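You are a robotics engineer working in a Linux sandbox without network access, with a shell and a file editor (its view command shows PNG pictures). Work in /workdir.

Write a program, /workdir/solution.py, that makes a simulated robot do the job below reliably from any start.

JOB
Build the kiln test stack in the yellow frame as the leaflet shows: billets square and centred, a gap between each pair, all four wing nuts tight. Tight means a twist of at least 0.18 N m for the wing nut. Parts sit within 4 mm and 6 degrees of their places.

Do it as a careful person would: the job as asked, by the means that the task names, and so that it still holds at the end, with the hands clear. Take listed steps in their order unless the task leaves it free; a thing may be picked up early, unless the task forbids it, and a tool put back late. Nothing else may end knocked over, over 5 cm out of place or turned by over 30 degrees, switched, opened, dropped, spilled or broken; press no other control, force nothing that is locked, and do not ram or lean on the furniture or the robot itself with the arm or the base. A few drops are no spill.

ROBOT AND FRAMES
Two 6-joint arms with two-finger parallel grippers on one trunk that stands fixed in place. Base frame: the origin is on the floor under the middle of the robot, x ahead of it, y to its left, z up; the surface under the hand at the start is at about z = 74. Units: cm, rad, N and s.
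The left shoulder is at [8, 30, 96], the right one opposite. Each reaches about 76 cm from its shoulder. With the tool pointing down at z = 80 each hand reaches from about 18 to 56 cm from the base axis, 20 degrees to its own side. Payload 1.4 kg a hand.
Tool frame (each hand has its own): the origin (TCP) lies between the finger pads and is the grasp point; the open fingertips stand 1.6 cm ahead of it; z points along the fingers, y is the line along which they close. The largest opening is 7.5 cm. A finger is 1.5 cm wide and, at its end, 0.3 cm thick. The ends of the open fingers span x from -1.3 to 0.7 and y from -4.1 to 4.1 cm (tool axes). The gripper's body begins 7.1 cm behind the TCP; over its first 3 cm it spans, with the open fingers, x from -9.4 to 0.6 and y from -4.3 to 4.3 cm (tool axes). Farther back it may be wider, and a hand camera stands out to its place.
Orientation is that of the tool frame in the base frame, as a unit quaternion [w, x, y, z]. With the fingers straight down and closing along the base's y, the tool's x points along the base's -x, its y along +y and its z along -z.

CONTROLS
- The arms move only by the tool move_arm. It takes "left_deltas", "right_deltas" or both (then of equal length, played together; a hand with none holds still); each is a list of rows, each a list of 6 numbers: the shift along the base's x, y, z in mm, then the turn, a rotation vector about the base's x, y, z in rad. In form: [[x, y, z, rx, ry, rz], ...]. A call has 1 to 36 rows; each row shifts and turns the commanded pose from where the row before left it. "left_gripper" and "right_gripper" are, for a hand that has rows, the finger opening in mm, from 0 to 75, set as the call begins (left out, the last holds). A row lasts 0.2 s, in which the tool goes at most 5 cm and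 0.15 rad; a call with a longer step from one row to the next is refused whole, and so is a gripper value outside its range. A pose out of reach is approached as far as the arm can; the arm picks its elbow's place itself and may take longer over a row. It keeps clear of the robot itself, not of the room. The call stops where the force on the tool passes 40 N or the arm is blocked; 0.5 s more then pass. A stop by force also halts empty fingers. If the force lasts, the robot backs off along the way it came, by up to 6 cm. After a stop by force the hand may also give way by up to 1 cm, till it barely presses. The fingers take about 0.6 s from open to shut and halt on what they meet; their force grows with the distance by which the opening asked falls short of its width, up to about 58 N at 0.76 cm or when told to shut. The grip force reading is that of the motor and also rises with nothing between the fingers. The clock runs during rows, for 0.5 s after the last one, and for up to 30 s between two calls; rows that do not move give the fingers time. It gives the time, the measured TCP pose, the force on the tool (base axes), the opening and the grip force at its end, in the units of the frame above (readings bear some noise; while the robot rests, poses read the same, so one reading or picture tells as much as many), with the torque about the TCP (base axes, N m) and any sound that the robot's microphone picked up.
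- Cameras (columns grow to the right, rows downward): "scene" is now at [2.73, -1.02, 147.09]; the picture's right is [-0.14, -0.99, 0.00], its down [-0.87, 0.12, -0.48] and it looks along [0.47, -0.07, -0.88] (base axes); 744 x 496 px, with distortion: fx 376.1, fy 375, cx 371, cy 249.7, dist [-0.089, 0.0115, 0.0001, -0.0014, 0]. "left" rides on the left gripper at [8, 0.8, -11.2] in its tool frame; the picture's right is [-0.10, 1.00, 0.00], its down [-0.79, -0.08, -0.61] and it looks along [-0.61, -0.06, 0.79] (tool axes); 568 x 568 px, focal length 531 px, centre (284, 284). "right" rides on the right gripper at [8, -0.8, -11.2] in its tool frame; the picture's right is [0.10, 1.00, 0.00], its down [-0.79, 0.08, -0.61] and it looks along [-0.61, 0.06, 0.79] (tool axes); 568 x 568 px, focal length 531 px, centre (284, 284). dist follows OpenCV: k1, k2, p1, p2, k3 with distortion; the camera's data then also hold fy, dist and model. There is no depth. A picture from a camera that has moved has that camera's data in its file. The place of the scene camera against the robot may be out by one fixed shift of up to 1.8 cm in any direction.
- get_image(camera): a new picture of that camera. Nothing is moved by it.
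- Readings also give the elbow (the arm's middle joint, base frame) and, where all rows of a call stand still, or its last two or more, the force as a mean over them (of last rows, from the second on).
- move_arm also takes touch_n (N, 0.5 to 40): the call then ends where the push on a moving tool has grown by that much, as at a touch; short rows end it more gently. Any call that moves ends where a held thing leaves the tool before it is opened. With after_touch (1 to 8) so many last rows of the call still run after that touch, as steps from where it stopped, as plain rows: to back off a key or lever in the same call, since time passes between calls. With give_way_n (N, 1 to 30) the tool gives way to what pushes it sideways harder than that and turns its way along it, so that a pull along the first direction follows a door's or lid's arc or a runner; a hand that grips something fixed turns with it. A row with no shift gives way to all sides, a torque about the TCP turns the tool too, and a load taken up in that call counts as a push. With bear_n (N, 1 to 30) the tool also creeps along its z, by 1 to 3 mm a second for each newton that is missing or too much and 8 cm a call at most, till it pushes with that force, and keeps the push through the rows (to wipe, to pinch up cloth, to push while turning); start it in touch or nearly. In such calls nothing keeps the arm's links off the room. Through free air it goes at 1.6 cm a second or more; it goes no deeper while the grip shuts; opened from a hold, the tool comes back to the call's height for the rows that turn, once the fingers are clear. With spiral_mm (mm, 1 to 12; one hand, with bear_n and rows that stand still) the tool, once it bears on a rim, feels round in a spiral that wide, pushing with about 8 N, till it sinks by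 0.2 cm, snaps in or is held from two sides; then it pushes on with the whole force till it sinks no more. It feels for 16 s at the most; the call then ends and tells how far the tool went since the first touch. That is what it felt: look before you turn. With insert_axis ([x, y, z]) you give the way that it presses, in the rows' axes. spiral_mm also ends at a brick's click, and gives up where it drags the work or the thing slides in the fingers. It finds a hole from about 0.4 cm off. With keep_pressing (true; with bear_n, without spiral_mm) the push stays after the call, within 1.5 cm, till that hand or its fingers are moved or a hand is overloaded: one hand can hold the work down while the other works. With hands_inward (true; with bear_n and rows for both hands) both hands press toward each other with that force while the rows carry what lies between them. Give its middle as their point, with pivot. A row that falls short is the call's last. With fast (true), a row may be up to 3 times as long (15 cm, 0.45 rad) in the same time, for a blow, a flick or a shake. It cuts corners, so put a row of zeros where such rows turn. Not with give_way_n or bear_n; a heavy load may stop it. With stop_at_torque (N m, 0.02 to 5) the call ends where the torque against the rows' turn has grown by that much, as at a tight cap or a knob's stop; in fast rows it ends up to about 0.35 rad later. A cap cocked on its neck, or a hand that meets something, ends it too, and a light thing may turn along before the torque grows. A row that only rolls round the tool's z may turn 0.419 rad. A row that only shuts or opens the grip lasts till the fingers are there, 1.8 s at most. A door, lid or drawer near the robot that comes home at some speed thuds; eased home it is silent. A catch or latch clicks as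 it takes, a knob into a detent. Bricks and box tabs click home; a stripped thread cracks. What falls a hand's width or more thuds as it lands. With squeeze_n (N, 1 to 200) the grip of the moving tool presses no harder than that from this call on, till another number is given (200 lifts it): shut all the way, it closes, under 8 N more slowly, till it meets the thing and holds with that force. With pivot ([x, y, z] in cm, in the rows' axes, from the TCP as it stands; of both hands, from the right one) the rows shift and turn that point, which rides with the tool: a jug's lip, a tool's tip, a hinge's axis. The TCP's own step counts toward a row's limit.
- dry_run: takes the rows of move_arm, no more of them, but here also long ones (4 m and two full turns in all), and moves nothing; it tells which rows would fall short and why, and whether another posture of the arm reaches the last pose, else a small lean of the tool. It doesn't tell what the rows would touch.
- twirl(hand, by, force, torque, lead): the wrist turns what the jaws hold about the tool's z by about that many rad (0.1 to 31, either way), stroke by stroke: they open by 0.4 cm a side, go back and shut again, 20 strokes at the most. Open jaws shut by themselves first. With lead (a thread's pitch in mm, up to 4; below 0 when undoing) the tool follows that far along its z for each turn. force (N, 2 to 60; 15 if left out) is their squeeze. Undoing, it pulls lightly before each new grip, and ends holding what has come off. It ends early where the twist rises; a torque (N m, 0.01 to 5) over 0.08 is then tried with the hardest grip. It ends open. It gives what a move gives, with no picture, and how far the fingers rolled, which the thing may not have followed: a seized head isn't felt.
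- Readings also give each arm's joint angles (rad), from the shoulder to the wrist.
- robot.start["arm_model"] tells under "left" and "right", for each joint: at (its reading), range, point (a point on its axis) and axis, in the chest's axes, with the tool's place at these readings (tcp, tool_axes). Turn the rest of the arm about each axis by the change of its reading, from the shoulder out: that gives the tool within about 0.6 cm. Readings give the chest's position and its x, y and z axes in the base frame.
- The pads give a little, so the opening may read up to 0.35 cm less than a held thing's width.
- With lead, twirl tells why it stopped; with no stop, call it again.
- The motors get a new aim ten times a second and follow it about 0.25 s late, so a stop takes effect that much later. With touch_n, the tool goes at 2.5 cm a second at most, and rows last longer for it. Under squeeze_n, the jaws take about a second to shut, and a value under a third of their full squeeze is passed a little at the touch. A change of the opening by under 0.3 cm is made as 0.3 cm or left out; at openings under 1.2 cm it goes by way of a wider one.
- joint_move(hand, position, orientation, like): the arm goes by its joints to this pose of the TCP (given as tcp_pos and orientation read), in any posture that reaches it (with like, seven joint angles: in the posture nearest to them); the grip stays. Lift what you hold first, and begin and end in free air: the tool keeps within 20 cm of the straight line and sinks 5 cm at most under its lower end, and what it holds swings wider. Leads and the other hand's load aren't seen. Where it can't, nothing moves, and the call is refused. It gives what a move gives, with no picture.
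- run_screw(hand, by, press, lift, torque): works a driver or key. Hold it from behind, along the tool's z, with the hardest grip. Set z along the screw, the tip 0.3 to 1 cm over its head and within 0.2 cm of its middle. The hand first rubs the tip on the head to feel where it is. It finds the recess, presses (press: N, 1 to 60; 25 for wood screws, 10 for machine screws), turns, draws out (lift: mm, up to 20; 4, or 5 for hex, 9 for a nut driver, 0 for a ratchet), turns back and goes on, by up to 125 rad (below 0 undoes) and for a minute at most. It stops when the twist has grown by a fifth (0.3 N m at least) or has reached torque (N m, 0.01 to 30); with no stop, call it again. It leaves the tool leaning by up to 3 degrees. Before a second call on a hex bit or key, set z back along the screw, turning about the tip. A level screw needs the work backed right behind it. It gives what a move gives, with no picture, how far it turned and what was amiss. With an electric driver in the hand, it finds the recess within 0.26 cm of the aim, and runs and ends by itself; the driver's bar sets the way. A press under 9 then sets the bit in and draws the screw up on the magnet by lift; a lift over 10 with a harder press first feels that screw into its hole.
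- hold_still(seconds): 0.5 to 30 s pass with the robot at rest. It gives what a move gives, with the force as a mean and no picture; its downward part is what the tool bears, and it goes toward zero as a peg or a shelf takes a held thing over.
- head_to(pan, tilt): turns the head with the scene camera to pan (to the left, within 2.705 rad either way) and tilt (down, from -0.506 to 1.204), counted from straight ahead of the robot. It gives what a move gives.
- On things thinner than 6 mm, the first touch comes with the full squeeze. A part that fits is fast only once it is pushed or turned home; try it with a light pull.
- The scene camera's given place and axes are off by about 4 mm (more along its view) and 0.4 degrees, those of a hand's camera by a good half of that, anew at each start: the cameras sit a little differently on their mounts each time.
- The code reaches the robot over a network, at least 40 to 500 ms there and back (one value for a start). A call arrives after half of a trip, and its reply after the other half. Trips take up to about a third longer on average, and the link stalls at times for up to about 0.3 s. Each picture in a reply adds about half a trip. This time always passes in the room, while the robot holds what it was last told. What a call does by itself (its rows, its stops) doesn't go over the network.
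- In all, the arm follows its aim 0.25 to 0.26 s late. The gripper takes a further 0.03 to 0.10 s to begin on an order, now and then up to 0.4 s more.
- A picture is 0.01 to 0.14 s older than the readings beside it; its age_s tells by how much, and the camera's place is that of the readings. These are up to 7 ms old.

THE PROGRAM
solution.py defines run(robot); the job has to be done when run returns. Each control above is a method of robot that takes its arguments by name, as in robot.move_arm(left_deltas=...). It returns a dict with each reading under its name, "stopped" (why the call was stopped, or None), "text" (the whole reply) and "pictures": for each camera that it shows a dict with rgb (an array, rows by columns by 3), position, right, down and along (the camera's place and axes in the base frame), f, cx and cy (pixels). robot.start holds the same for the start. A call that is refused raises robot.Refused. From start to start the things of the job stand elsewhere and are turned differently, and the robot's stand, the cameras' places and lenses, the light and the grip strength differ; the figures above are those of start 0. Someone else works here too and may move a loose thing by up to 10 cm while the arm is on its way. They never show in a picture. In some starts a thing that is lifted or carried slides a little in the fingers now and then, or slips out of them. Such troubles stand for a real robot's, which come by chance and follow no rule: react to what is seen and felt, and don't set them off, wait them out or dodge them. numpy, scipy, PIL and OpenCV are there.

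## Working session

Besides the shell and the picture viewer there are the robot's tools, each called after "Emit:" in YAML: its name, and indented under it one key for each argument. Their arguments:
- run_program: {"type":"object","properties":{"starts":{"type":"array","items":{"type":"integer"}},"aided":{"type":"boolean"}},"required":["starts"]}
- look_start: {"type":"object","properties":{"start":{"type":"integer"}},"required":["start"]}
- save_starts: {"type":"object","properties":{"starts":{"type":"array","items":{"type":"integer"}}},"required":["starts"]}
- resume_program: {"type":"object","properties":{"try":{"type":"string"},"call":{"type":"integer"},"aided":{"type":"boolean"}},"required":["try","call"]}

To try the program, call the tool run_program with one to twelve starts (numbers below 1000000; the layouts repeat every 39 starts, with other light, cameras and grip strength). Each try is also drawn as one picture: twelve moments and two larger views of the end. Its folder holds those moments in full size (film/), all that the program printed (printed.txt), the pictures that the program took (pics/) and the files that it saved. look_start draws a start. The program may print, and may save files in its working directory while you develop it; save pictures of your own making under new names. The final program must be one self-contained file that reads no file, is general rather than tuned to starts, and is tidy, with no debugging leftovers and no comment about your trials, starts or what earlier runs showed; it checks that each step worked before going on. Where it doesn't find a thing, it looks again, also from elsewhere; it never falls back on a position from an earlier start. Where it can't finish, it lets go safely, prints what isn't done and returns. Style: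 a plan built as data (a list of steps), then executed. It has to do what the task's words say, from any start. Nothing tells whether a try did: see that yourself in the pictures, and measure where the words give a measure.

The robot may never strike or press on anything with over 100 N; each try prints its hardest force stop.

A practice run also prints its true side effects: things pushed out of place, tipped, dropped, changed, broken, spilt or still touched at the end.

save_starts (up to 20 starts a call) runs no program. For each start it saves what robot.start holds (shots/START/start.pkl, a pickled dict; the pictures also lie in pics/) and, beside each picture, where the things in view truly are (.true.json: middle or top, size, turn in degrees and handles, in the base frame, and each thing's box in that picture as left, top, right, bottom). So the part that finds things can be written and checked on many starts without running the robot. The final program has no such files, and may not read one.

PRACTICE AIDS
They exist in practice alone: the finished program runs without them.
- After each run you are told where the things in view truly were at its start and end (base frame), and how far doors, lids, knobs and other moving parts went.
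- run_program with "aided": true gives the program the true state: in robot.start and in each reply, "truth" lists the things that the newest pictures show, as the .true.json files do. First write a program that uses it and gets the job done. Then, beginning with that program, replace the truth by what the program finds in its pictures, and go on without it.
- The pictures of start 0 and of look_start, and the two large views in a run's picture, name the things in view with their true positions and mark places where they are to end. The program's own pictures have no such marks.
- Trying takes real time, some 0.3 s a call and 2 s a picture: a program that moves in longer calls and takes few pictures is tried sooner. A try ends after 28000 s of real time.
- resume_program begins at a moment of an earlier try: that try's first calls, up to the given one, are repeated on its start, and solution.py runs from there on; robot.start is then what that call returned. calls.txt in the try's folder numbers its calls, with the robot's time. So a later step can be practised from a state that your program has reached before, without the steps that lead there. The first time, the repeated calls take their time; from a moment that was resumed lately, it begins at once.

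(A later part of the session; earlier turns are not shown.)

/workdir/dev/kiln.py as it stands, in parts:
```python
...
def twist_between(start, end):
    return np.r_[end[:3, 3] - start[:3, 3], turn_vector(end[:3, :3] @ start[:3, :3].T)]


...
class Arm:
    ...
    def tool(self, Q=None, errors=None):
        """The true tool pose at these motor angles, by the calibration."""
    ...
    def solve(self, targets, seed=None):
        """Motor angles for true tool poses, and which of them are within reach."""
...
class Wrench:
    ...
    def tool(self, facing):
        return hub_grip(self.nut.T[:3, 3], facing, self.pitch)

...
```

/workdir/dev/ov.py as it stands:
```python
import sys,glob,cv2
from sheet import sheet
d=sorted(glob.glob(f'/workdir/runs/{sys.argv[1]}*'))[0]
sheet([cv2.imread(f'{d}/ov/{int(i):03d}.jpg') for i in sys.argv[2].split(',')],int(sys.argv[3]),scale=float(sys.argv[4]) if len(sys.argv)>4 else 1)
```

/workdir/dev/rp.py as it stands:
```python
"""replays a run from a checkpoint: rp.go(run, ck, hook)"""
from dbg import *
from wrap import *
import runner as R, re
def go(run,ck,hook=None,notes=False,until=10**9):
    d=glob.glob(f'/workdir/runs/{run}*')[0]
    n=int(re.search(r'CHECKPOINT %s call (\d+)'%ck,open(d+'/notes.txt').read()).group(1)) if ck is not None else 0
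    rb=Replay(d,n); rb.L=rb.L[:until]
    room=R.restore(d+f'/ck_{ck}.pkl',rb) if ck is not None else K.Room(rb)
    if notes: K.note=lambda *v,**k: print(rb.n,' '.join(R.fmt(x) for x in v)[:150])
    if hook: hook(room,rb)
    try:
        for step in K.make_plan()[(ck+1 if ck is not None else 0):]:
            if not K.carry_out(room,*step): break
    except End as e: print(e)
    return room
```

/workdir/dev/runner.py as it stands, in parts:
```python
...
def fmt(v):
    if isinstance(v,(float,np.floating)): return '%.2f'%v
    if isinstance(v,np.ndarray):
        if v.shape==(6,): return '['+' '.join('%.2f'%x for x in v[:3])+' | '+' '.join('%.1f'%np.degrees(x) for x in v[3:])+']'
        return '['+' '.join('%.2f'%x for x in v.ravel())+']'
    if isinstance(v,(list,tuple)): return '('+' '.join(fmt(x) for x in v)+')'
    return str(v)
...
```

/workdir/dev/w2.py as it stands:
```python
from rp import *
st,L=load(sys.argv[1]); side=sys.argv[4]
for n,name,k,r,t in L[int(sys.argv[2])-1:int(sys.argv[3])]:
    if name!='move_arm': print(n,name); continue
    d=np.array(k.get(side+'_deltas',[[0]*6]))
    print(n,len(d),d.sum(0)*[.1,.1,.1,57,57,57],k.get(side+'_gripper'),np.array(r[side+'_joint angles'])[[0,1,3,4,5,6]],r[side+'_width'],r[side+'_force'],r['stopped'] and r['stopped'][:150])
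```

```bash
cd /workdir/runs; F='settle|candidate|scene|fit |fallen |located|survey'; grep -Ev "$F" 043_start211/notes.txt | awk '$1>=180 && $1<=345' | grep -v "dipped\|heights\|held sticker" | cut -c1-150; echo; grep -Ev "$F" 043_start211/notes.txt | awk '$1>=598 && $1<=730' | cut -c1-130
```

```text
182 closed 5.16 [-1.20 0.10 2.60]
184 held green (0.84 154) [-0.02 0.04 -0.09 | -0.0 -0.2 0.3] <43>
185 TROUBLE lay a green billet the green slipped out of the fingers
191 found green True [38.02 -31.84 75.20] 11.87 <45>
191 move green right 1.98 [38.02 -31.84] [-4.40 0.00 0.84] 0.00 6.90
193 found green True [38.09 -31.86 75.20] 12.02 <46>
197 closed 5.16 [-0.70 0.60 0.60]
199 held green (0.85 146) [-0.02 -0.01 0.09 | -0.7 0.7 -0.4] <47>
201 held green (0.84 147) [0.02 0.01 -0.16 | -0.1 0.2 0.1] <48>
203 held green (0.90 157) [-0.00 0.02 0.02 | -0.0 0.1 0.1] <49>
207 down [-0.06 0.02 0.06 | -0.0 0.2 -0.3] [0.80 1.00 1.40]
210 found green True [42.56 -14.22 82.40] 89.66 <50>
210 placed green [-0.06 0.12 0.00] 0.44
210 CHECKPOINT 6 call 210 t 501.60
210 STEP 7 lay a green billet
210 move green left 3.73 [34.74 19.69] [-1.53 0.00 0.95] 0.42 6.90
214 found green False [34.74 19.69 75.20] 2.15 <51>
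214 TROUBLE lay a green billet the green isn't where it was
221 found green True [41.04 20.31 75.20] 2.12 <53>
221 move green left 3.89 [41.04 20.31] [-0.41 0.00 0.94] 0.54 6.90
223 found green True [41.07 20.27 75.20] 2.11 <54>
226 closed 5.16 [-0.10 0.60 2.00]
228 held green (0.96 221) [0.07 -0.01 -0.06 | 0.3 0.1 0.0] <55>
230 held green (0.89 205) [0.05 -0.02 -0.43 | -0.3 -0.1 -0.0] <56>
232 held green (0.81 188) [0.05 0.01 0.01 | -0.4 0.2 -0.1] <57>
239 down [-0.06 0.03 0.13 | -0.1 -0.1 0.1] [1.30 -1.60 -0.60]
242 found green True [35.08 -14.29 82.40] -89.91 <58>
242 placed green [-0.14 0.06 -0.00] 0.01
242 CHECKPOINT 7 call 242 t 569.90
242 STEP 8 true up the green billets
245 overseen green (1.00 216) [-0.04 -0.09 -0.00 | -0.0 -0.0 -0.1] <59>
245 overseen green (0.97 210) [-0.01 0.25 -0.00 | -0.0 0.0 0.0] <60>
245 placed green [-0.10 0.03 0.00] 0.55
245 placed green [-0.15 0.31 -0.00] 0.03
245 move green right 1.81 [35.07 -14.04] [4.40 -0.00 0.84] 0.00 6.90
248 found green True [35.08 -13.97 82.40] -89.74 <61>
251 closed 5.16 [0.20 -0.50 1.40]
253 held green (0.93 163) [-0.04 -0.04 -0.10 | -0.3 1.0 -0.5] <62>
255 held green (0.91 159) [-0.01 0.01 0.05 | 0.0 -0.1 0.1] <63>
257 held green (0.94 164) [-0.00 -0.01 -0.08 | -0.0 0.3 -0.1] <64>
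261 down [-0.11 0.13 0.06 | 0.1 0.2 0.3] [-0.20 0.10 0.60]
264 found green True [35.12 -14.37 82.40] -89.74 <65>
264 placed green [-0.10 0.18 0.00] 0.15
267 overseen green (1.00 216) [-0.00 -0.00 -0.00 | -0.0 -0.0 -0.0] <66>
267 overseen green (0.96 212) [-0.02 -0.05 -0.00 | -0.0 0.0 -0.1] <67>
267 placed green [-0.10 0.03 0.00] 0.56
267 placed green [-0.12 -0.06 0.00] 0.04
267 CHECKPOINT 8 call 267 t 625.00
267 STEP 9 thread on a sticker
267 drag right 13.54 [64.25 -41.02 75.60] 0.60 [-15.43 -0.20 -19.96 0.75]
269 found sticker True [67.74 -48.64 74.80] 114.72 <68>
273 poked [0.21 -0.02 -0.28 | -0.3 -0.4 -0.2] [-2.40 1.30 0.70]
274 dragged [0.55 0.09 -0.44 | -0.3 -1.3 0.1] [1.90 -0.60 1.10] [-15.43 -0.20 -19.96 0.75]
275 expected [51.67 -44.13] 153.29
277 move sticker right 1.13 [50.47 -46.37] [0.49 -0.00 1.05] 0.66 3.90
279 found sticker True [50.49 -46.49 74.80] 131.33 <70>
282 closed 2.10 [-0.10 0.60 0.70]
292 down [-0.07 0.03 0.13 | 0.0 0.1 0.0] [0.10 -0.60 1.60]
295 found sticker True [38.76 -7.33 84.45] -179.75 <75>
295 placed sticker [-0.15 0.02 0.05] 0.14
295 CHECKPOINT 9 call 295 t 688.20
295 STEP 10 thread on a sticker
295 drag left 13.50 [64.68 28.97 75.60] 0.60 [-11.72 0.06 -19.29 0.84]
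298 found sticker True [63.41 21.05 74.80] 79.38 <76>
302 poked [0.25 -0.02 -0.23 | 0.4 -0.7 -0.1] [-0.60 0.10 2.60]
304 dragged [0.84 0.00 -0.37 | -0.1 -1.8 0.0] [2.00 -1.30 -0.40] [-11.72 0.06 -19.29 0.84]
305 expected [51.28 24.00] 133.47
307 relay left 1.41 [51.73 23.27] [2.44 -0.00 1.11] 0.30 [51.27 8.03] -158.27
309 found sticker True [51.79 23.41 74.80] 127.77 <78>
312 closed 2.08 [-1.00 -0.10 1.80]
319 down [0.07 -0.13 0.17 | -0.1 -0.2 -0.2] [-1.30 0.90 0.60]
321 move sticker right 3.37 [51.27 8.03] [0.49 -0.00 1.05] 0.66 3.90
325 found sticker True [51.27 7.84 74.80] -158.54 <82>
329 closed 2.10 [-0.40 -1.00 0.60]
341 down [-0.06 -0.00 -0.01 | 0.1 0.0 -0.1] [-0.70 0.00 0.00]
344 found sticker True [38.79 -21.33 84.42] -179.89 <87>
344 placed sticker [-0.14 0.01 0.02] 0.00
344 CHECKPOINT 10 call 344 t 804.10
344 STEP 11 lay a blue billet
344 move blue right 0.64 [35.50 -49.65] [-2.61 0.00 1.18] 0.54 6.90

603 nut 0.60 (0.90 199) [23.58 30.64 74.00] 149.35 -0.00 0.00 <144>
603 nut 0.38 none [23.63 30.06 75.00] <145>
603 nut move left 3.84 [23.58 30.64 74.00] True -0.30 [30.67 15.20 74.00] 0.00
605 found nut True [23.41 30.57 74.00] 149.46 <146>
608 closed 3.88 [-0.20 0.60 0.40]
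610 held nut (0.93 120) [0.01 0.01 -0.04 | 0.2 -0.0 -0.5] <147>
611 TROUBLE set on a wing nut the nut slipped out of the fingers
617 nut 0.38 none [38.92 -14.34 87.00] <149>
617 nut 0.44 (0.67 91) [47.83 -18.17 89.68] -14.09 86.81 -22.60 <150>
617 nut move right 4.95 [47.83 -18.17 89.68] False -0.74 [52.38 -30.82 74.20] 0.24
619 found nut False [47.83 -18.17 89.68] -14.09 <151>
619 TROUBLE set on a wing nut the nut isn't where it was
626 nut 0.64 (0.84 186) [27.99 -61.99 74.86] -64.12 90.00 -0.74 <153>
626 nut 0.38 none [27.18 -61.94 75.00] <154>
626 nut move right 6.11 [27.98 -61.98 74.86] False 1.12 [26.84 -58.47 74.20] 0.24
628 found nut True [27.90 -61.92 74.86] -64.98 <155>
633 reached [0.03 -0.07 0.26 | -0.1 -0.2 -0.1] [-0.60 0.40 1.90]
634 closed 3.78 [-0.10 0.40 1.50]
636 held nut (0.79 95) [-0.09 0.00 -0.08 | 1.9 -0.5 -0.1] <156>
637 TROUBLE set on a wing nut the nut slipped out of the fingers
643 nut 0.38 none [38.92 -14.34 87.00] <158>
643 nut 0.41 (0.72 105) [47.42 -17.61 89.66] -12.25 88.00 20.79 <159>
643 nut move right 6.47 [47.42 -17.61 89.66] False 1.24 [43.65 5.82 74.30] 0.36
645 found nut False [47.42 -17.61 89.66] -12.25 <160>
645 TROUBLE set on a wing nut the nut isn't where it was
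652 nut 0.38 none [21.64 -74.99 75.00] <162>
652 nut 0.38 none [21.64 -74.99 75.00] <163>
654 nut 0.38 none [21.64 -74.99 75.00] <164>
654 nut 0.38 none [21.64 -74.99 75.00] <165>
656 nut 0.38 none [21.64 -74.99 75.00] <166>
656 nut 0.38 none [21.64 -74.99 75.00] <167>
658 nut 0.61 (0.88 192) [24.84 -54.86 74.00] 12.15 -0.00 0.00 <168>
658 nut 0.38 none [25.01 -53.92 75.00] <169>
660 nut 0.66 (0.97 227) [32.24 -58.64 74.86] 65.86 89.57 -1.71 <170>
660 nut 0.38 none [33.09 -58.57 75.00] <171>
660 nut move right 2.05 [24.84 -54.86 74.00] True -0.00 [30.70 -7.36 90.30] 0.00
662 found nut True [24.72 -54.85 74.00] 12.24 <172>
666 closed 3.88 [-0.20 0.30 -0.20]
668 held nut (0.88 112) [0.14 -0.01 -0.03 | -0.2 -0.2 -0.4] <173>
670 held nut (0.95 122) [0.01 -0.00 -0.02 | -0.1 -0.0 0.8] <174>
677 held nut (0.96 123) [0.00 0.00 0.00 | 0.0 -0.1 -0.1] <175>
679 dipped [-0.00 0.11 -0.31 | -0.2 0.5 0.1] [-0.40 -1.40 5.60]
680 felt [-0.16 0.30 -0.32 | 1.3 0.6 -0.8] [0.10 -0.90 9.70] None
682 held nut (0.91 116) [-0.02 -0.01 0.04 | -0.2 0.3 -0.8] <176>
684 held nut (0.89 115) [0.01 0.00 -0.00 | 0.1 -0.1 0.6] <177>
688 held nut (0.91 116) [0.02 -0.00 -0.02 | -0.0 -0.1 0.1] <178>
690 dipped [-0.02 -0.12 -1.04 | -0.8 2.1 -0.1] [-0.70 -2.10 1.70]
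692 held nut (0.95 121) [0.02 0.03 0.04 | 0.4 -0.9 -1.6] <179>
694 CHECKPOINT 18 call 694 t 1600.20
694 STEP 19 run down a wing nut
694 wrench right 0.00 0 -51.26 180.00 0.13
696 on rod True 0.53 [0.01 -0.01 0.61] 69.40 expected 0.70 67.99 <180>
699 turned 119.90 [-0.04 0.01 -0.00 | -0.4 -0.7 0.6] 1.56 [3.20 1.00 0.50] M 0.06 h 0.70 1613.70 
701 turned 179.98 [0.06 -0.11 -0.05 | -0.3 -0.3 0.6] 1.56 [1.20 0.30 0.40] M 0.02 h 0.66 1626.40 
703 turned 180.18 [-0.01 -0.05 0.00 | 0.2 -0.2 0.5] 1.56 [2.60 2.90 -0.20] M 0.02 h 0.60 1639.10 
706 turned 179.71 [-0.01 -0.03 -0.04 | -0.4 0.9 0.8] 1.56 [-1.20 -0.40 -1.00] M 0.01 h 0.53 1652.80 
708 turned 179.63 [-0.02 0.00 -0.08 | -0.1 0.7 0.8] 1.56 [-0.10 0.60 0.00] M 0.04 h 0.47 1665.60 
711 turned 180.91 [-0.03 0.00 0.03 | 0.0 0.3 0.4] 1.56 [1.40 0.70 1.30] M -0.00 h 0.41 1679.40 
713 turned 179.43 [-0.04 0.04 -0.01 | 0.2 0.3 0.8] 1.56 [1.50 1.30 0.30] M 0.05 h 0.35 1692.20 
715 turned 179.72 [-0.03 0.03 0.01 | 0.2 0.3 0.9] 1.56 [1.30 0.30 -0.10] M 0.09 h 0.28 1704.90 
717 turned 180.34 [-0.04 0.02 0.04 | 0.3 0.1 0.5] 1.56 [0.80 1.80 1.70] M 0.04 h 0.22 1718.00 
720 turned 179.84 [0.01 -0.06 -0.00 | -0.3 -0.3 0.7] 1.56 [0.10 0.20 -0.60] M -0.02 h 0.16 1731.60 
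722 turned 160.49 [0.01 -0.05 -0.06 | 0.1 0.1 0.7] 1.52 [0.90 0.60 -0.30] M 0.02 h 0.10 1743.70 
726 on rod True 0.47 [-0.01 -0.04 0.10] 161.62 expected 0.04 148.82 <181>
726 CHECKPOINT 19 call 726 t 1747.70
726 STEP 20 set on a wing nut
726 nut move right 2.50 [32.24 -58.65 74.86] False 1.56 [32.15 -58.54 74.86] 1.57
728 found nut True [32.19 -58.68 74.86] 66.27 <182>
```

```bash
cd /workdir/runs; F='candidate|scene|fallen |located|survey'; grep -Ev "$F" 043_start211/notes.txt | awk '$1>=344 && $1<=385' | cut -c1-150; echo; grep -B8 -A14 "TROUBLE lay a green" 043_start208/notes.txt | grep -Ev "$F" | cut -c1-130;  grep -B12 "missed the nut" 043_start21[13]/notes.txt | grep -Ev "$F" | cut -c23-150; cd ../dev;  python3 w2.py 043_start211 346 352 right | cut -c1-200
```

```text
344 fit right (sticker) 1.00 165 0.00 [0.00 -0.00 -0.00 | -0.0 0.0 -0.0]
344 found sticker True [38.79 -21.33 84.42] -179.89 <87>
344 placed sticker [-0.14 0.01 0.02] 0.00
344 CHECKPOINT 10 call 344 t 804.10
344 STEP 11 lay a blue billet
344 move blue right 0.64 [35.50 -49.65] [-2.61 0.00 1.18] 0.54 6.90
346 fit right (blue) 1.00 240 0.22 [-0.00 0.01 0.02 | -0.0 0.0 0.0]
346 found blue True [35.65 -49.91 74.90] -3.34 <88>
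347 settle 0 0.09
348 settle 0 0.07
349 closed 5.14 [0.20 1.00 2.00]
351 held blue (0.97 258) [-0.10 -0.01 -0.00 | -0.2 -0.3 -0.0] <89>
353 held blue (0.92 248) [-0.03 0.03 0.02 | 0.1 0.1 0.1] <90>
355 fit right (frame) 0.93 91 4.87 [-0.07 0.04 -0.05 | 0.0 0.1 0.0]
355 held blue (0.99 265) [0.04 0.01 -0.02 | -0.1 -0.1 -0.1] <91>
359 settle 4 0.10
360 down [-0.21 0.10 -0.02 | 0.1 -0.0 0.2] [-0.60 0.20 -1.00]
363 fit right (frame) 0.95 130 2.18 [-0.04 0.03 -0.01 | -0.0 0.0 0.0]
363 fit right (blue) 0.96 204 0.03 [0.00 -0.00 0.00 | -0.0 0.0 -0.0]
363 found blue True [42.46 -14.20 86.10] 90.35 <92>
363 placed blue [-0.16 0.14 -0.00] 0.25
363 CHECKPOINT 11 call 363 t 835.30
363 STEP 12 lay a blue billet
363 move blue left 3.15 [34.32 12.14] [-3.54 0.00 1.19] 0.30 6.90
367 fit left (blue) 1.00 239 0.15 [0.00 -0.00 -0.02 | -0.0 0.0 0.0]
367 found blue True [34.38 12.26 74.90] -1.89 <93>
368 settle 0 0.03
369 TROUBLE lay a blue billet the fingers met something
374 move blue left 4.04 [34.32 12.14] [-3.54 0.00 1.19] 0.30 6.90
376 fit left (blue) 0.99 242 0.20 [0.00 -0.00 -0.02 | -0.0 0.0 0.0]
376 found blue True [34.35 12.27 74.90] -1.85 <95>
377 settle 0 0.16
378 TROUBLE lay a blue billet the fingers met something
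383 move blue left 4.17 [34.32 12.14] [-1.53 0.00 1.19] 0.42 6.90
385 fit left (blue) 1.00 240 0.06 [-0.00 -0.00 0.01 | -0.0 -0.0 -0.0]
385 found blue True [34.35 12.28 74.90] -1.86 <97>

149 found green True [40.98 -9.41 82.40] 90.00 <34>
149 placed green [0.02 0.05 0.00] 0.14
149 CHECKPOINT 6 call 149 t 314.30
149 STEP 7 lay a green billet
149 move green left 3.82 [31.17 24.60] [-2.44 0.00 0.95] 0.30 6.90
153 fit left (green) 1.00 243 0.57 [-0.00 -0.01 -0.04 | -0.0 0.0 0.0]
153 found green True [31.18 24.66 75.20] -3.55 <35>
154 settle 0 0.10
155 TROUBLE lay a green billet the fingers met something
-749 closed 3.88 [-0.40 0.40 1.20]
-751 held nut (0.80 110) [0.08 0.01 -0.10 | -1.2 -0.5 -0.6] <187>
-753 held nut (0.93 129) [0.01 0.01 -0.06 | -0.1 0.2 0.0] <188>
-754 set down [0.01 0.09 -0.02 | -0.8 -1.3 0.0] [-0.10 0.30 -0.30]
-757 nut 0.62 (0.91 210) [30.92 -59.46 74.86] -32.31 89.05 19.60 <189>
-757 nut move right 3.13 [30.92 -59.46 74.86] False 1.10 [30.59 -60.19 74.19] 0.22
-760 fit right (nut) 0.88 110 0.01 [0.00 0.00 0.00 | 0.0 -0.0 0.0]
-760 found nut True [30.77 -59.48 74.86] -32.77 <190>
-761 settle 0 0.17
-764 settle 2 0.08
-765 reached [0.09 -0.39 0.31 | -1.0 -0.3 -0.5] [0.00 -0.20 1.60]
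-766 closed 0.00 [0.10 -0.40 1.20]
:766 TROUBLE set on a wing nut the fingers missed the nut

-444 held nut (0.74 96) [0.08 -0.00 -0.10 | -3.1 1.1 0.2] <103>
-444 held nut (0.89 116) [0.15 -0.01 -0.20 | -16.1 1.5 -0.0] <104>
-446 held nut (0.95 123) [0.01 0.01 -0.02 | -2.2 0.1 0.2] <105>
-447 set down [-0.15 -0.05 -0.17 | -8.1 17.2 -0.2] [-0.90 -0.10 2.70]
-450 nut 0.48 (0.92 229) [24.52 43.33 74.86] -154.95 89.93 19.65 <106>
-450 nut move left 3.18 [24.52 43.33 74.86] False 1.12 [25.60 42.40 74.20] 0.24
-453 fit left (nut) 0.92 134 0.02 [0.00 0.01 0.00 | 0.0 -0.0 0.0]
-453 found nut True [24.50 43.19 74.86] -154.33 <107>
-454 settle 0 0.16
-456 settle 1 0.13
-457 reached [0.29 0.59 0.30 | 1.1 -0.3 -0.4] [-0.60 1.00 4.80]
-458 closed 0.00 [-1.10 2.70 4.00]
:458 TROUBLE set on a wing nut the fingers missed the nut
346 get_image
347 6 [ 0.13 -0.29 -2.37  0.06 -0.1  -0.19] None [-0.76  0.31  2.4  -0.01  1.26 -0.64] 6.9 [-0.1, 0.4, 1.5] None
348 6 [-0.02  0.01 -2.05  0.25 -0.02 -0.57] None [-0.76  0.38  2.41 -0.1   1.26 -0.63] 6.9 [-0.1, 0.0, 0.4] None
349 1 [0. 0. 0. 0. 0. 0.] 0.0 [-0.76  0.38  2.41 -0.1   1.26 -0.63] 5.14 [0.2, 1.0, 2.0] None
350 7 [ 0.74 -0.3   4.46 -0.92 -1.06  0.31] None [-0.75  0.27  2.37  0.07  1.26 -0.62] 5.14 [-0.6, -0.4, -2.2] None
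351 get_image
352 25 [ 9.55 33.77 13.38 -6.68  3.54 93.95] None [ 0.22  0.33  1.62  1.06  1.07 -1.33] 5.14 [0.0, -0.4, -1.3] None
```

```bash
cd /workdir/dev; python3 w2.py 043_start211 366 370 left | cut -c1-200; python3 w2.py 043_start208 153 156 left | cut -c1-200; cat > n17.py <<'E'
from rp import *
def hook(room,rb):
    l0=K.Arm.line
    def line(s,target,speed=1.5,**o):
        r=l0(s,target,speed,**o)
        print(rb.n,'line',r,R.fmt(twist_between(target,s.tool())),'solve',s.solve(target,s.q)[1],s.q,s.limits[3]) ; return r
    K.Arm.line=line
go('043_start211',11,hook,until=370)
go('043_start208',6,None,until=156)
E
python3 n17.py; python3 ov.py 043_start211 93,95,189,190 4 0.55
```

```text
366 27 [ 21.88 -42.98 -17.87   8.91  -9.49 -91.27] 69.0 [0.69 0.26 2.25 0.37 1.75 0.57] 6.88 [0.1, 0.0, 0.7] None
367 get_image
368 6 [-0.05 -0.03 -2.43  0.11 -0.17 -1.04] None [0.69 0.33 2.29 0.27 1.75 0.56] 6.88 [-0.2, 1.3, 0.6] None
369 6 [-0.13 -0.21 -2.16 -0.75  0.5   0.51] None [0.69 0.35 2.31 0.23 1.75 0.56] 6.88 [0.2, 0.4, 0.0] None
370 1 [0. 0. 0. 0. 0. 0.] None [0.69 0.35 2.31 0.23 1.75 0.56] 6.88 [-0.5, 0.1, 0.5] None
153 get_image
154 5 [ 0.06 -0.53 -1.57 -0.85 -0.11 -0.66] None [0.24 0.15 2.52 0.22 1.62 0.18] 6.89 [0.2, -0.4, 1.0] None
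155 6 [ 0.03  0.25 -2.67  0.84 -0.18  0.27] None [0.24 0.21 2.55 0.12 1.63 0.19] 6.89 [0.2, -0.4, 1.0] None
156 1 [0. 0. 0. 0. 0. 0.] None [0.24 0.21 2.55 0.12 1.63 0.19] 6.89 [0.3, 0.1, 0.8] None
368 line True [-0.01 -0.00 0.11 | 0.1 -0.1 -0.2] solve True [0.69 0.33 2.29 0.27 1.75 0.56] [-1.49  1.49]
369 line False [-0.03 0.00 1.49 | -0.1 -0.4 -0.1] solve True [0.69 0.35 2.31 0.23 1.75 0.57] [-1.49  1.49]
lay a blue billet: the fingers met something
end of log at move_arm
370 line True [-0.02 -0.09 0.05 | -0.3 -0.1 -0.2] solve True [0.24 0.15 2.52 0.22 1.62 0.18] [-1.49  1.49]
370 line False [-0.03 0.03 1.02 | 0.3 -0.4 -0.1] solve True [0.24 0.21 2.55 0.12 1.63 0.19] [-1.49  1.49]
lay a green billet: the fingers met something
end of log at move_arm
```

View /workdir/dev/m.png

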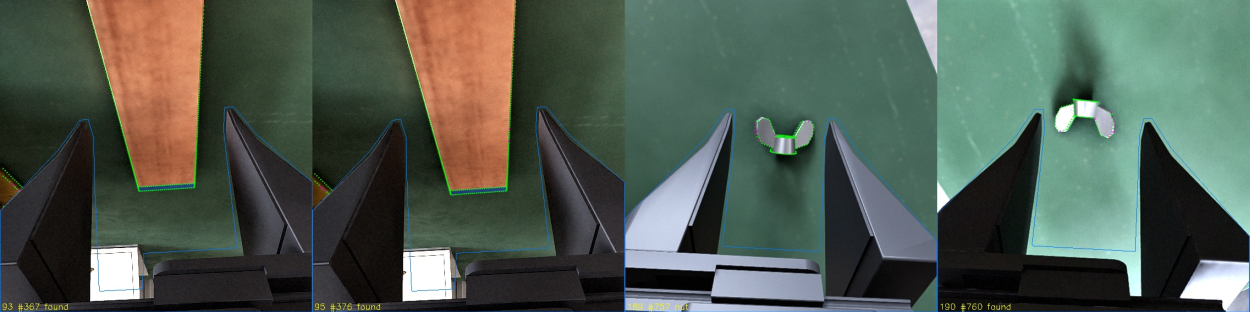

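```bash
cd /workdir; ls; wc -l src/*.py; cat dev/mk.sh; cat dev/main_run.py; cat dev/runner.py
```

```text
dev
pics
runs
shots
solution.py
src
src_bak1
src_bak2
src_bak3
src_bak4
src_bak5
start0
   130 src/a_geometry.py
   196 src/b_shapes.py
   277 src/c_vision.py
   267 src/d_finding.py
   357 src/e_arm.py
    88 src/f_room.py
   248 src/g_scene.py
   320 src/h_parts.py
   179 src/i_nearer.py
   262 src/j_nuts.py
   162 src/k_turning.py
   174 src/z_plan.py
  2660 total
#!/bin/bash
cat /workdir/src/*.py > /workdir/dev/kiln.py
import os
for k in ('OMP_NUM_THREADS','OPENBLAS_NUM_THREADS','MKL_NUM_THREADS'): os.environ[k]='1'
import sys; sys.path.insert(0,'/workdir/dev')
import kiln as K, runner as R
def run(robot):
    R.full(robot)
"""dev only: runs the plan with notes and checkpoints"""
import pickle,os,sys,time,traceback
import numpy as np, cv2
import kiln as K
from wrap import Logged
from dbg import draw
def fmt(v):
    if isinstance(v,(float,np.floating)): return '%.2f'%v
    if isinstance(v,np.ndarray):
        if v.shape==(6,): return '['+' '.join('%.2f'%x for x in v[:3])+' | '+' '.join('%.1f'%np.degrees(x) for x in v[3:])+']'
        return '['+' '.join('%.2f'%x for x in v.ravel())+']'
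    if isinstance(v,(list,tuple)): return '('+' '.join(fmt(x) for x in v)+')'
    return str(v)
class P(pickle.Pickler):
    def persistent_id(s,o):
        if isinstance(o,Logged): return 'robot'
        if isinstance(o,K.Shape):
            for k,v in K.SHAPES.items():
                if v is o: return 'shape:'+k
            if o is K.NUT_ANY_WAY: return 'NUT_ANY_WAY'
            for k,v in K.ON_EDGE.items():
                if v is o: return 'edge:'+k
def restore(path,robot):
    class U(pickle.Unpickler):
        def persistent_load(s,i): return robot if i=='robot' else K.SHAPES[i[6:]] if i.startswith('shape:') else K.ON_EDGE[i[5:]] if i.startswith('edge:') else getattr(K,i)
    return U(open(path,'rb')).load()
def setup(robot):
    robot=Logged(robot); f=open('notes.txt','w'); os.makedirs('ov',exist_ok=True); cnt=[0]
    def note(*v,view=None,things=(),**k):
        s='%d '%robot.n+' '.join(fmt(x) for x in v)
        if view is not None:
            cnt[0]+=1; cv2.imwrite('ov/%03d.jpg'%cnt[0],draw(view,[t for t in things if t],text=f'{cnt[0]} #{robot.n} {v[0]}')); s+=f' <{cnt[0]}>'
        print(s,file=f,flush=True)
    K.note=note
    return robot
def checkpoint(room,name):
    P(open(f'ck_{name}.pkl','wb')).dump(room); K.note('CHECKPOINT',name,'call',room.robot.n,'t',max(a.reply.get('time',0) for a in room.arms))
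def resume(robot,run,name):
    import glob
    return restore(glob.glob(f'/workdir/runs/{run}*')[0]+f'/ck_{name}.pkl',robot)
_resume=resume
def resume(robot,run,name):
    room=_resume(robot,run,name)
    if room.leaflet and not hasattr(room.leaflet.shape,'hulls'): room.leaflet.shape=K.Shape(boxes=room.leaflet.shape.boxes)
    return room
_resume2=resume
def resume(robot,run,name):
    room=_resume2(robot,run,name)
    if not hasattr(room,'blanks'): room.blanks=[]
    for a in room.arms:
        if not hasattr(a,'torque'): a.torque=np.zeros(3)
    return room
def full(robot,run=None,ck=None,stop=None,fix=None):
    import resource
    cv2.setNumThreads(1)
    robot=setup(robot)
    room=resume(robot,run,ck) if run else K.Room(robot)
    if fix: fix(room)
    plan=K.make_plan()
    try:
        for i in range(int(ck)+1 if run else 0,stop or len(plan)):
            K.note('STEP',i,plan[i][0])
            if not K.carry_out(room,*plan[i]):
                K.give_up(room,plan[i:]); break
            checkpoint(room,i)
        else: print('done')
    except Exception:
        print(traceback.format_exc()[-900:])
    print('cpu %.0f s, mem %.0f MB'%(time.process_time(),resource.getrusage(resource.RUSAGE_SELF).ru_maxrss/1024))
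_resume3=resume
def resume(robot,run,name):
    room=_resume3(robot,run,name)
    if not hasattr(room,'top_billets'): room.top_billets=None
    for p in room.parts+[room.frame,room.leaflet]:
        if not hasattr(p,'fallen'): p.fallen=False
    for a in room.arms:
        if not hasattr(a,'surprise'): a.surprise=0
    return room
```

```bash
cd /workdir; cat src/e_arm.py
```

```text
# ---------------------------------------------------------------- the arms

JOINTS = [0, 1, 3, 4, 5, 6]
FRICTION = np.array([4, 11, 7, 5.5, 6.5, 5]) * 1e-3   # how far each moving joint trails its aim
STIFFNESS = np.array([80, 80, 80, 10, 10, 10])         # N m per rad
JERK = 0.0015                                          # how far off its aim a moved joint sticks
JOINT_SETS = np.array(list(itertools.product((0, 1), repeat=6)))[1:]
PARKED = np.array([-1.5, 0.08, 1.75, 1.32, 1.57, 0.0])
TIP = np.array([0.1, 0.0, 1.5])                        # middle of the fingers' ends, tool frame
SIGHT = np.array([-0.42, 0.0, 0.9])                    # where the hand's camera sees past the fingers
STRAIGHT_ELBOW = 0.5                                   # no plan stretches the arm farther
BALL = unit(np.array(list(itertools.product((-1.0, 0.0, 1.0), repeat=3))))

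# What calibration finds out about an arm, with the spread expected beforehand.
ERRORS = {"offset": [0.035] * 6, "sag": [0.015] * 4, "play": [0.001],
          "base": [1.0, 1.0, 0.4, 0.01, 0.01, 0.012], "mount": [0.2, 0.15, 0.22, 0.004, 0.004, 0.004]}
ERROR_AT = dict(zip(ERRORS, np.split(np.arange(23), np.cumsum([len(v) for v in ERRORS.values()])[:-1])))
PLAY = 0.0027


@functools.lru_cache(64)
def hand_spheres(opening):
    """Spheres (x, y, z, radius) that cover the hand, in the tool frame."""
    spheres = []
    finger = ((1.35, -0.35, 0.15), (0.7, -0.9, 0.2), (0.0, -1.5, 0.27), (-1.0, -2.4, 0.38), (-2.0, -3.3, 0.5),
              (-3.2, -5.0, 0.7), (-4.6, -8.7, 0.9), (-6.2, -8.4, 1.15))
    for side, (z, front, radius) in itertools.product((-1, 1), finger):
        back = 0.7 - radius
        for x in np.linspace(front, back, int((back - front) / (0.6 + 1.2 * radius)) + 2):
            spheres.append((x, side * (opening / 2 + radius + 0.03 * (1.5 - z)), z, radius))
    spheres += [(x, y, -7.9, 1.2) for x in np.linspace(-8.5, -0.4, 5) for y in np.linspace(-3.6, 3.6, 5)]
    spheres += [(-4.8, 0, z, 3.2) for z in (-10.5, -13.5, -16.5)] + [(-8.5, 0, -10, 2.0), (-8.5, 0, -16.5, 3.6)]
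    spheres += [(x, 0, -11.6, 0.9) for x in np.arange(-1.0, 6.0, 1.2)] + [(7.6, y, -12, 1.9) for y in (-0.5, 0.5)]
    return np.array(spheres)


def hand_outlines(opening, sign):
    """Corner points of the convex pieces of the hand that its own camera sees."""
    pieces = [[(0.65, 0, 1.5), (0.65, 0.27, 1.5), (-0.47, 0, 1.5), (-1.73, 0, 0.05), (0.65, 0.72, -0.95)],
              [(-1.73, 0, 0.05), (0.65, 0.72, -0.95), (-3.94, 0.15, -2.42), (-7, 0.25, -4), (0.8, 2.3, -5.9),
               (0.9, 2.35, -6.6), (0.7, 2.35, -8), (0.7, 0.4, -8), (-7, 0.3, -8)]]
    outlines = [(np.array(piece) + Y * opening / 2) * (1, side, 1) for piece in pieces for side in (-1, 1)]
    rack = [(x, sign * (opening / 2 - y), z) for x in (-1, 0.8) for y in (-2.3, 3.7) for z in (-6.35, -8)]
    rail = [(x, y, z) for x in (-1, 0.8) for y in (-4.6, 4.6) for z in (-7.35, -9)]
    return outlines + [np.array(rack), np.array(rail)]


class Arm:
    """One arm: its kinematics, what is known of their errors, and its moves."""

    def __init__(self, robot, side):
        self.robot, self.side, self.sign = robot, side, 1 if side == "left" else -1
        start = robot.start
        model = start["arm_model"][side]
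        chest = pose(start["chest position"], Rotation.from_matrix(np.array(start["chest axes"]).T).as_matrix())
        self.zero = np.array(model["at"])[JOINTS]
        self.limits = np.array(model["range"])[JOINTS] + (0.05, -0.05)
        self.limits[2, 0] = STRAIGHT_ELBOW - 0.2
        self.points = carry(chest, np.array(model["point"])[JOINTS])
        self.axes = unit(np.array(model["axis"])[JOINTS] @ chest[:3, :3].T)
        self.home = chest @ pose(model["tcp"], Rotation.from_matrix(np.array(model["tool_axes"]).T).as_matrix())
        self.screws = np.zeros((6, 4, 4))
        for screw, axis, point in zip(self.screws, self.axes, self.points):
            screw[:3, :3], screw[:3, 3] = cross_matrix(axis), np.cross(point, axis)
        self.reset_calibration()
        self.slack, self.play = np.zeros(6), 0.0
        self.held = self.grip = self.span = self.taken_at = None
        self.local = pose()
        self.q = None
        self.read(start)
        self.mount = inverse(self.nominal(self.q)) @ View(start["pictures"][side]).T

    # ---- kinematics

    def links(self, Q):
        angle = (np.asarray(Q) - self.zero)[..., None, None]
        steps = np.eye(4) + np.sin(angle) * self.screws + (1 - np.cos(angle)) * (self.screws @ self.screws)
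        for i in range(1, 6):
            steps[..., i, :, :] = steps[..., i - 1, :, :] @ steps[..., i, :, :]
        return steps

    def nominal(self, Q):
        return self.links(Q)[..., 5, :, :] @ self.home

    def skeleton(self, Q):
        """The tool pose, and a point and the axis of each joint."""
        links = self.links(Q)
        points = np.einsum("...ijk,ik->...ij", links[..., :3, :3], self.points) + links[..., :3, 3]
        return links[..., 5, :, :] @ self.home, points, np.einsum("...ijk,ik->...ij", links[..., :3, :3], self.axes)

    def jacobian(self, Q):
        T, points, axes = self.skeleton(Q)
        return np.concatenate([np.cross(axes, T[..., None, :3, 3] - points), axes], -1).swapaxes(-1, -2)

    def tool(self, Q=None, errors=None):
        """The true tool pose at these motor angles, by the calibration."""
        Q = self.q if Q is None else Q
        errors = self.errors if errors is None else errors
        T, points, axes = self.skeleton(Q)
        weight = T[..., :3, :] @ (-4.4, 0, -11, 1)
        load = (np.cross(weight[..., None, :] - points, -Z) * axes).sum(-1) / 30
        sag = np.r_[0, errors[ERROR_AT["sag"]], 0] * load
        play = np.r_[self.play * (PLAY + errors[ERROR_AT["play"]]), np.zeros(5)]
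        about = pose(self.points[0])
        base = nudged(about, errors[ERROR_AT["base"]]) @ inverse(about)
        return self.local @ base @ self.nominal(Q + errors[ERROR_AT["offset"]] + sag - play)

    def camera(self, q=None, errors=None):
        errors = self.errors if errors is None else errors
        return self.tool(q, errors) @ nudged(self.mount, errors[ERROR_AT["mount"]])

    def solve(self, targets, seed=None):
        """Motor angles for true tool poses, and which of them are within reach."""
        targets = np.asarray(targets)
        wanted = targets.reshape(-1, 4, 4)
        if seed is None:
            wrist = wanted[:, :3, :] @ (-4.4, 0, -17, 1) - self.points[0]
            bearing = np.arctan2(wrist[:, 1], wrist[:, 0])
            heading = np.arctan2(-wanted[:, 0, 1], wanted[:, 1, 1])
            Q = np.tile([0, 0.5, 1.4, 1.1, np.pi / 2, 0], (len(wanted), 1))
            Q[:, 0] = -self.sign * bearing
            Q[:, 5] = np.clip(self.sign * wrapped(heading - bearing), -2, 2)
        else:
            Q = np.broadcast_to(seed, (len(wanted), 6)).copy()
        scale = np.array([1, 1, 1, 20, 20, 20])
        miss, busy = np.zeros(len(Q)), np.arange(len(Q))
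        for _ in range(25):
            T = self.tool(Q[busy])
            turns = Rotation.from_matrix(wanted[busy, :3, :3] @ T[:, :3, :3].swapaxes(1, 2)).as_rotvec()
            error = np.c_[wanted[busy, :3, 3] - T[:, :3, 3], turns] * scale
            miss[busy] = np.linalg.norm(error, axis=1)
            going = miss[busy] > 0.002
            busy, error = busy[going], error[going]
            if not len(busy):
                break
            J = self.jacobian(Q[busy]) * scale[:, None]
            step = np.linalg.solve(J.swapaxes(1, 2) @ J + 0.3 * np.eye(6), J.swapaxes(1, 2) @ error[..., None])[..., 0]
            step /= np.maximum(np.abs(step).max(1, keepdims=True) / 0.4, 1)
            Q[busy] = np.clip(Q[busy] + step, *self.limits.T)
        return Q.reshape(*targets.shape[:-2], 6), (miss < 0.03).reshape(targets.shape[:-2])

    def spheres(self, Q, local, true=True):
        """Middles and radii of spheres given in the tool frame, and of some that cover the forearm."""
        T, points, _ = self.skeleton(Q)
        T = self.tool(Q) if true else T
        hand = local[:, :3] @ T[..., :3, :3].swapaxes(-1, -2) + T[..., None, :3, 3]
        share = np.linspace(0, 1, 6)[:, None]
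        forearm = points[..., 2:3, :] * (1 - share) + points[..., 3:4, :] * share
        return np.concatenate([hand, forearm], -2), np.r_[local[:, 3], np.full(6, 4.5)]

    # ---- calibration

    def reset_calibration(self):
        self.errors, self.surprise = np.zeros(23), 0.0
        self.doubt = np.diag(np.concatenate(list(ERRORS.values())) ** 2)

    def camera_jacobian(self, q=None):
        here = self.camera(q)
        return np.array([twist_between(here, self.camera(q, self.errors + 1e-4 * d)) for d in np.eye(23)]).T / 1e-4

    def learn(self, jacobian, prior, twist, covariance):
        """Kalman update from a fit that turned a prior into this twist and covariance."""
        gain = self.doubt @ jacobian.T @ np.linalg.inv(prior)
        self.errors = self.errors + gain @ twist
        self.doubt = self.doubt - gain @ (prior - covariance) @ gain.T

    def look(self):
        view = View(self.robot.get_image(camera=self.side)["pictures"][self.side])
        self.local = pose()
        view.T = self.camera()
        self.mask(view)
        return view

    def fit(self, view, things, free, screens, needed=0.65, thorough=False):
        """Fits the camera and the free things to a view, and learns from it if it fits well."""
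        before = [(node, node.T) for node in (view, *free)]
        jacobian = self.camera_jacobian()
        prior = jacobian @ self.doubt @ jacobian.T + spread(0.04, 0.0012)
        fit = Fit([view], things, {view: prior, **free}, screens).best(*(14, 0.9) if thorough else (3, 0.8), *free)
        support, points = fit.support(*free)
        twist = twist_between(before[0][1], view.T)
        surprise = twist @ np.linalg.solve(prior, twist)
        note("fit", self.side, [t.kind for t in things], support, points, surprise, twist)
        if support < needed or points < 25 or surprise > 80:
            for node, T in before:
                node.T = T
            return False
        self.local, self.surprise = pose(), surprise
        self.learn(jacobian, prior * max(1, surprise / 15), twist, fit.covariance[:6, :6])
        self.local = view.T @ inverse(self.camera())
        return True

    def mask(self, view, margin=3):
        view.hidden[:] = 0
        for corners in hand_outlines(self.opening, self.sign):
            view.paint(view.hidden, carry(self.tool(), corners))
        view.hidden = cv2.dilate(view.hidden, np.ones((2 * margin + 1,) * 2, np.uint8))
        view.edge_maps.clear()

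    def hide_in(self, view):
        """Marks what this arm hides from the scene camera."""
        middles, radii = self.spheres(self.q, hand_spheres(self.opening))
        points = self.skeleton(self.q)[1]
        links = [(a + (b - a) * share, 4.2) for a, b in zip(points, points[1:5]) for share in np.linspace(0, 1, 9)]
        for middle, radius in [*zip(middles[:-6], radii + 0.5), *links]:
            view.paint(view.hidden, middle + radius * BALL)

    def find_fingertips(self, view):
        """Learns how the camera sits on the hand from where it shows the fingertips."""
        at = ERROR_AT["mount"]
        view.hidden[:] = 0
        view.edge_maps.clear()
        view.T = before = nudged(self.mount, self.errors[at])
        prior = self.doubt[np.ix_(at, at)] + spread(0.03, 0.001)
        fit = Fit([view], [Thing("fingers", pose(), Fingertips(self.opening))], {view: prior}).search(3).refine()
        found = fit.support()[0] > 0.8
        if found:
            self.learn(np.eye(23)[at], prior, twist_between(before, view.T), fit.covariance)
        view.T = self.camera()
        self.mask(view)
        return found

    # ---- moving

    def read(self, reply):
        """Takes the joint angles from a reply, sharpened by its finer tool position."""
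        w, x, y, z = reply[self.side + "_orientation"]
        tool = pose(reply[self.side + "_tcp_pos"], Rotation.from_quat([x, y, z, w]).as_matrix())
        q = np.array(reply[self.side + "_joint angles"])[JOINTS]
        scale = np.array([1 / 0.008] * 3 + [1 / 0.0007] * 3)
        rows = np.vstack([self.jacobian(q) * scale[:, None], np.eye(6) / 0.0005])
        q = q + np.linalg.lstsq(rows, np.r_[twist_between(self.nominal(q), tool) * scale, np.zeros(6)], rcond=None)[0]
        if self.q is not None:
            self.play = float(np.clip(self.play + (q[0] - self.q[0]) / PLAY, -1, 1))
        self.q, self.reply = q, reply
        self.opening = reply[self.side + "_width"]
        self.force, self.torque = np.array(reply[self.side + "_force"]), np.array(reply[self.side + "_ft_torque"])
        if self.held:
            self.held.T = self.tool() @ self.grip

    def send(self, aims, opening=None, **options):
        """Plays motor aims as rows of the commanded tool pose. Tells whether all of them ran."""
        poses = self.nominal(np.vstack([self.q + self.slack, aims]))
        rows = []
        for a, b in zip(poses, poses[1:]):
            twist = twist_between(a, b)
            parts = int(max(norm(twist[:3]) / 4.8, norm(twist[3:]) / 0.145)) + 1
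            rows += [(twist * (10, 10, 10, 1, 1, 1) / parts).tolist()] * parts
        if opening is not None:
            options[self.side + "_gripper"] = float(np.clip(10 * opening, 0, 75))
        for i in range(0, len(rows), 36):
            reply = self.robot.move_arm(**{self.side + "_deltas": rows[i:i + 36]}, **options)
            self.read(reply)
            if self.held:
                check(self.opening > self.span - 0.7, "the %s slipped out of the fingers" % self.held.kind)
            if reply["stopped"] or "out of reach" in reply["text"]:
                return False
        return True

    def follow(self, path, touching=False, wait=0, **options):
        """Follows motor angles, each joint's aim leading by what friction holds it back.

        In touch with something, the lead that the push takes is kept in mind too."""
        path = np.atleast_2d(path)
        start, slack, aims = self.q, self.slack, []
        way, since = np.zeros(6), start.copy()
        for q in path:
            moving = np.abs(q - since) > 0.0008
            way = np.where(moving, np.sign(q - since), way)
            if not aims and len(path) > 1:
                first = np.sign(path[:4][-1] - start) * (np.abs(path[:4][-1] - start) > 0.002)
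                aims.append(start + np.where(first != 0, 0.8 * first * FRICTION, slack))
            since = np.where(moving, q, since)
            aims.append(q + np.where(way != 0, way * FRICTION, slack))
        done = self.send([start + slack] * wait + aims, **options)
        lead = aims[-1] - self.q
        if not done:
            line = np.vstack([np.linspace(a, b, 10) for a, b in zip([start + slack] + aims, aims)]) - self.q
            self.slack = line[np.linalg.norm(line, axis=1).argmin()] * ("row's line" in self.reply["text"])
        elif touching:
            self.slack = lead
        else:
            followed = (way != 0) & (np.abs(self.q - start) > 0.0015)
            lead = np.clip(lead, -1.4 * FRICTION, 1.4 * FRICTION)
            self.slack = np.where(followed, (lead + way * FRICTION) / 2, np.clip(lead, -FRICTION, FRICTION))
        return done

    def glide(self, corners, speed=4.0, **options):
        """Goes through motor angles in straight joint moves, easing out and in."""
        corners = np.vstack([self.q, corners])
        self.local = pose()
        path = []
        for a, b in zip(corners, corners[1:]):
            T = self.nominal(a + (b - a) * np.linspace(0, 1, 5)[:, None])
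            twists = np.array([twist_between(u, v) for u, v in zip(T, T[1:])])
            length = max(np.linalg.norm(twists[:, :3], axis=1).sum(), 30 * np.linalg.norm(twists[:, 3:], axis=1).sum())
            path.append(a + (b - a) * eased(length, speed)[:, None])
        return self.follow(np.vstack(path), **options)

    def line(self, target, speed=1.5, **options):
        """Moves the tool straight to a true pose, as far as that is within reach."""
        here = self.tool()
        twist = twist_between(here, target)
        shares = eased(max(norm(twist[:3]), 25 * norm(twist[3:])), speed)
        path, reached = self.solve([nudged(here, twist * share) for share in shares], self.q)
        path = path[np.logical_and.accumulate(reached)]
        return bool(len(path)) and self.follow(path, **options) and bool(reached.all())

    def settle(self, target, within=0.08, points=(TIP,), depth=1.0, tries=6):
        """Creeps till some points of the tool are where the target pose has them.

        The joints move in small jerks, so only those that are worth it are moved."""
        weights = np.array([1, 1, depth])
        for attempt in range(tries + 1):
            here, J = self.tool(), self.jacobian(self.q)
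            offsets = (carry(target, points) - carry(here, points)) * weights
            tilt = twist_between(here, target)[3:]
            miss = max(np.linalg.norm(offsets, axis=1).max(), 3 * norm(tilt))
            if miss < within or attempt == tries:
                break
            levers = carry(here, points) - here[:3, 3]
            rows = np.vstack([((J[:3].T + np.cross(J[3:].T, lever)) * weights).T for lever in levers] + [3 * J[3:]])
            error = np.r_[offsets.ravel(), 3 * tilt]
            steps = [np.linalg.lstsq(np.vstack([rows * chosen, np.eye(6)]), np.r_[error, np.zeros(6)], rcond=None)[0] for chosen in JOINT_SETS]
            costs = [norm(error - rows @ step) ** 2 + norm(rows * chosen * JERK) ** 2 for step, chosen in zip(steps, JOINT_SETS)]
            self.follow(self.q + steps[int(np.argmin(costs))])
        note("settle", attempt, miss)
        return miss

    def set_fingers(self, opening, squeeze=200):
        self.send([self.q + self.slack], opening, squeeze_n=squeeze)

    def relax(self):
        """Stops pushing on what the hand touches."""
        self.send([self.q])
        self.slack = np.zeros(6)

    def feel_in(self, way):
        """Bears on a rim and feels round till the held thing sinks along the way."""
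        way = self.nominal(self.q)[:3, :3] @ self.tool()[:3, :3].T @ way
        self.send([self.q + self.slack] * 2, bear_n=8, spiral_mm=3, insert_axis=way.tolist())
        self.slack = -self.jacobian(self.q).T @ np.r_[self.force / 100, self.torque] / STIFFNESS

    def is_parked(self):
        return np.abs(self.q - PARKED).max() < 0.1

    def hold(self, thing):
        self.held, self.grip, self.span = thing, inverse(self.tool()) @ thing.T, self.opening


def eased(length, speed):
    """Shares of a way, row by row, that start and end slowly."""
    count = int(1.5 * length / speed) + (3 if length > 0.5 else 1)
    share = np.arange(1, count + 1) / count
    return share * share * (3 - 2 * share)
```

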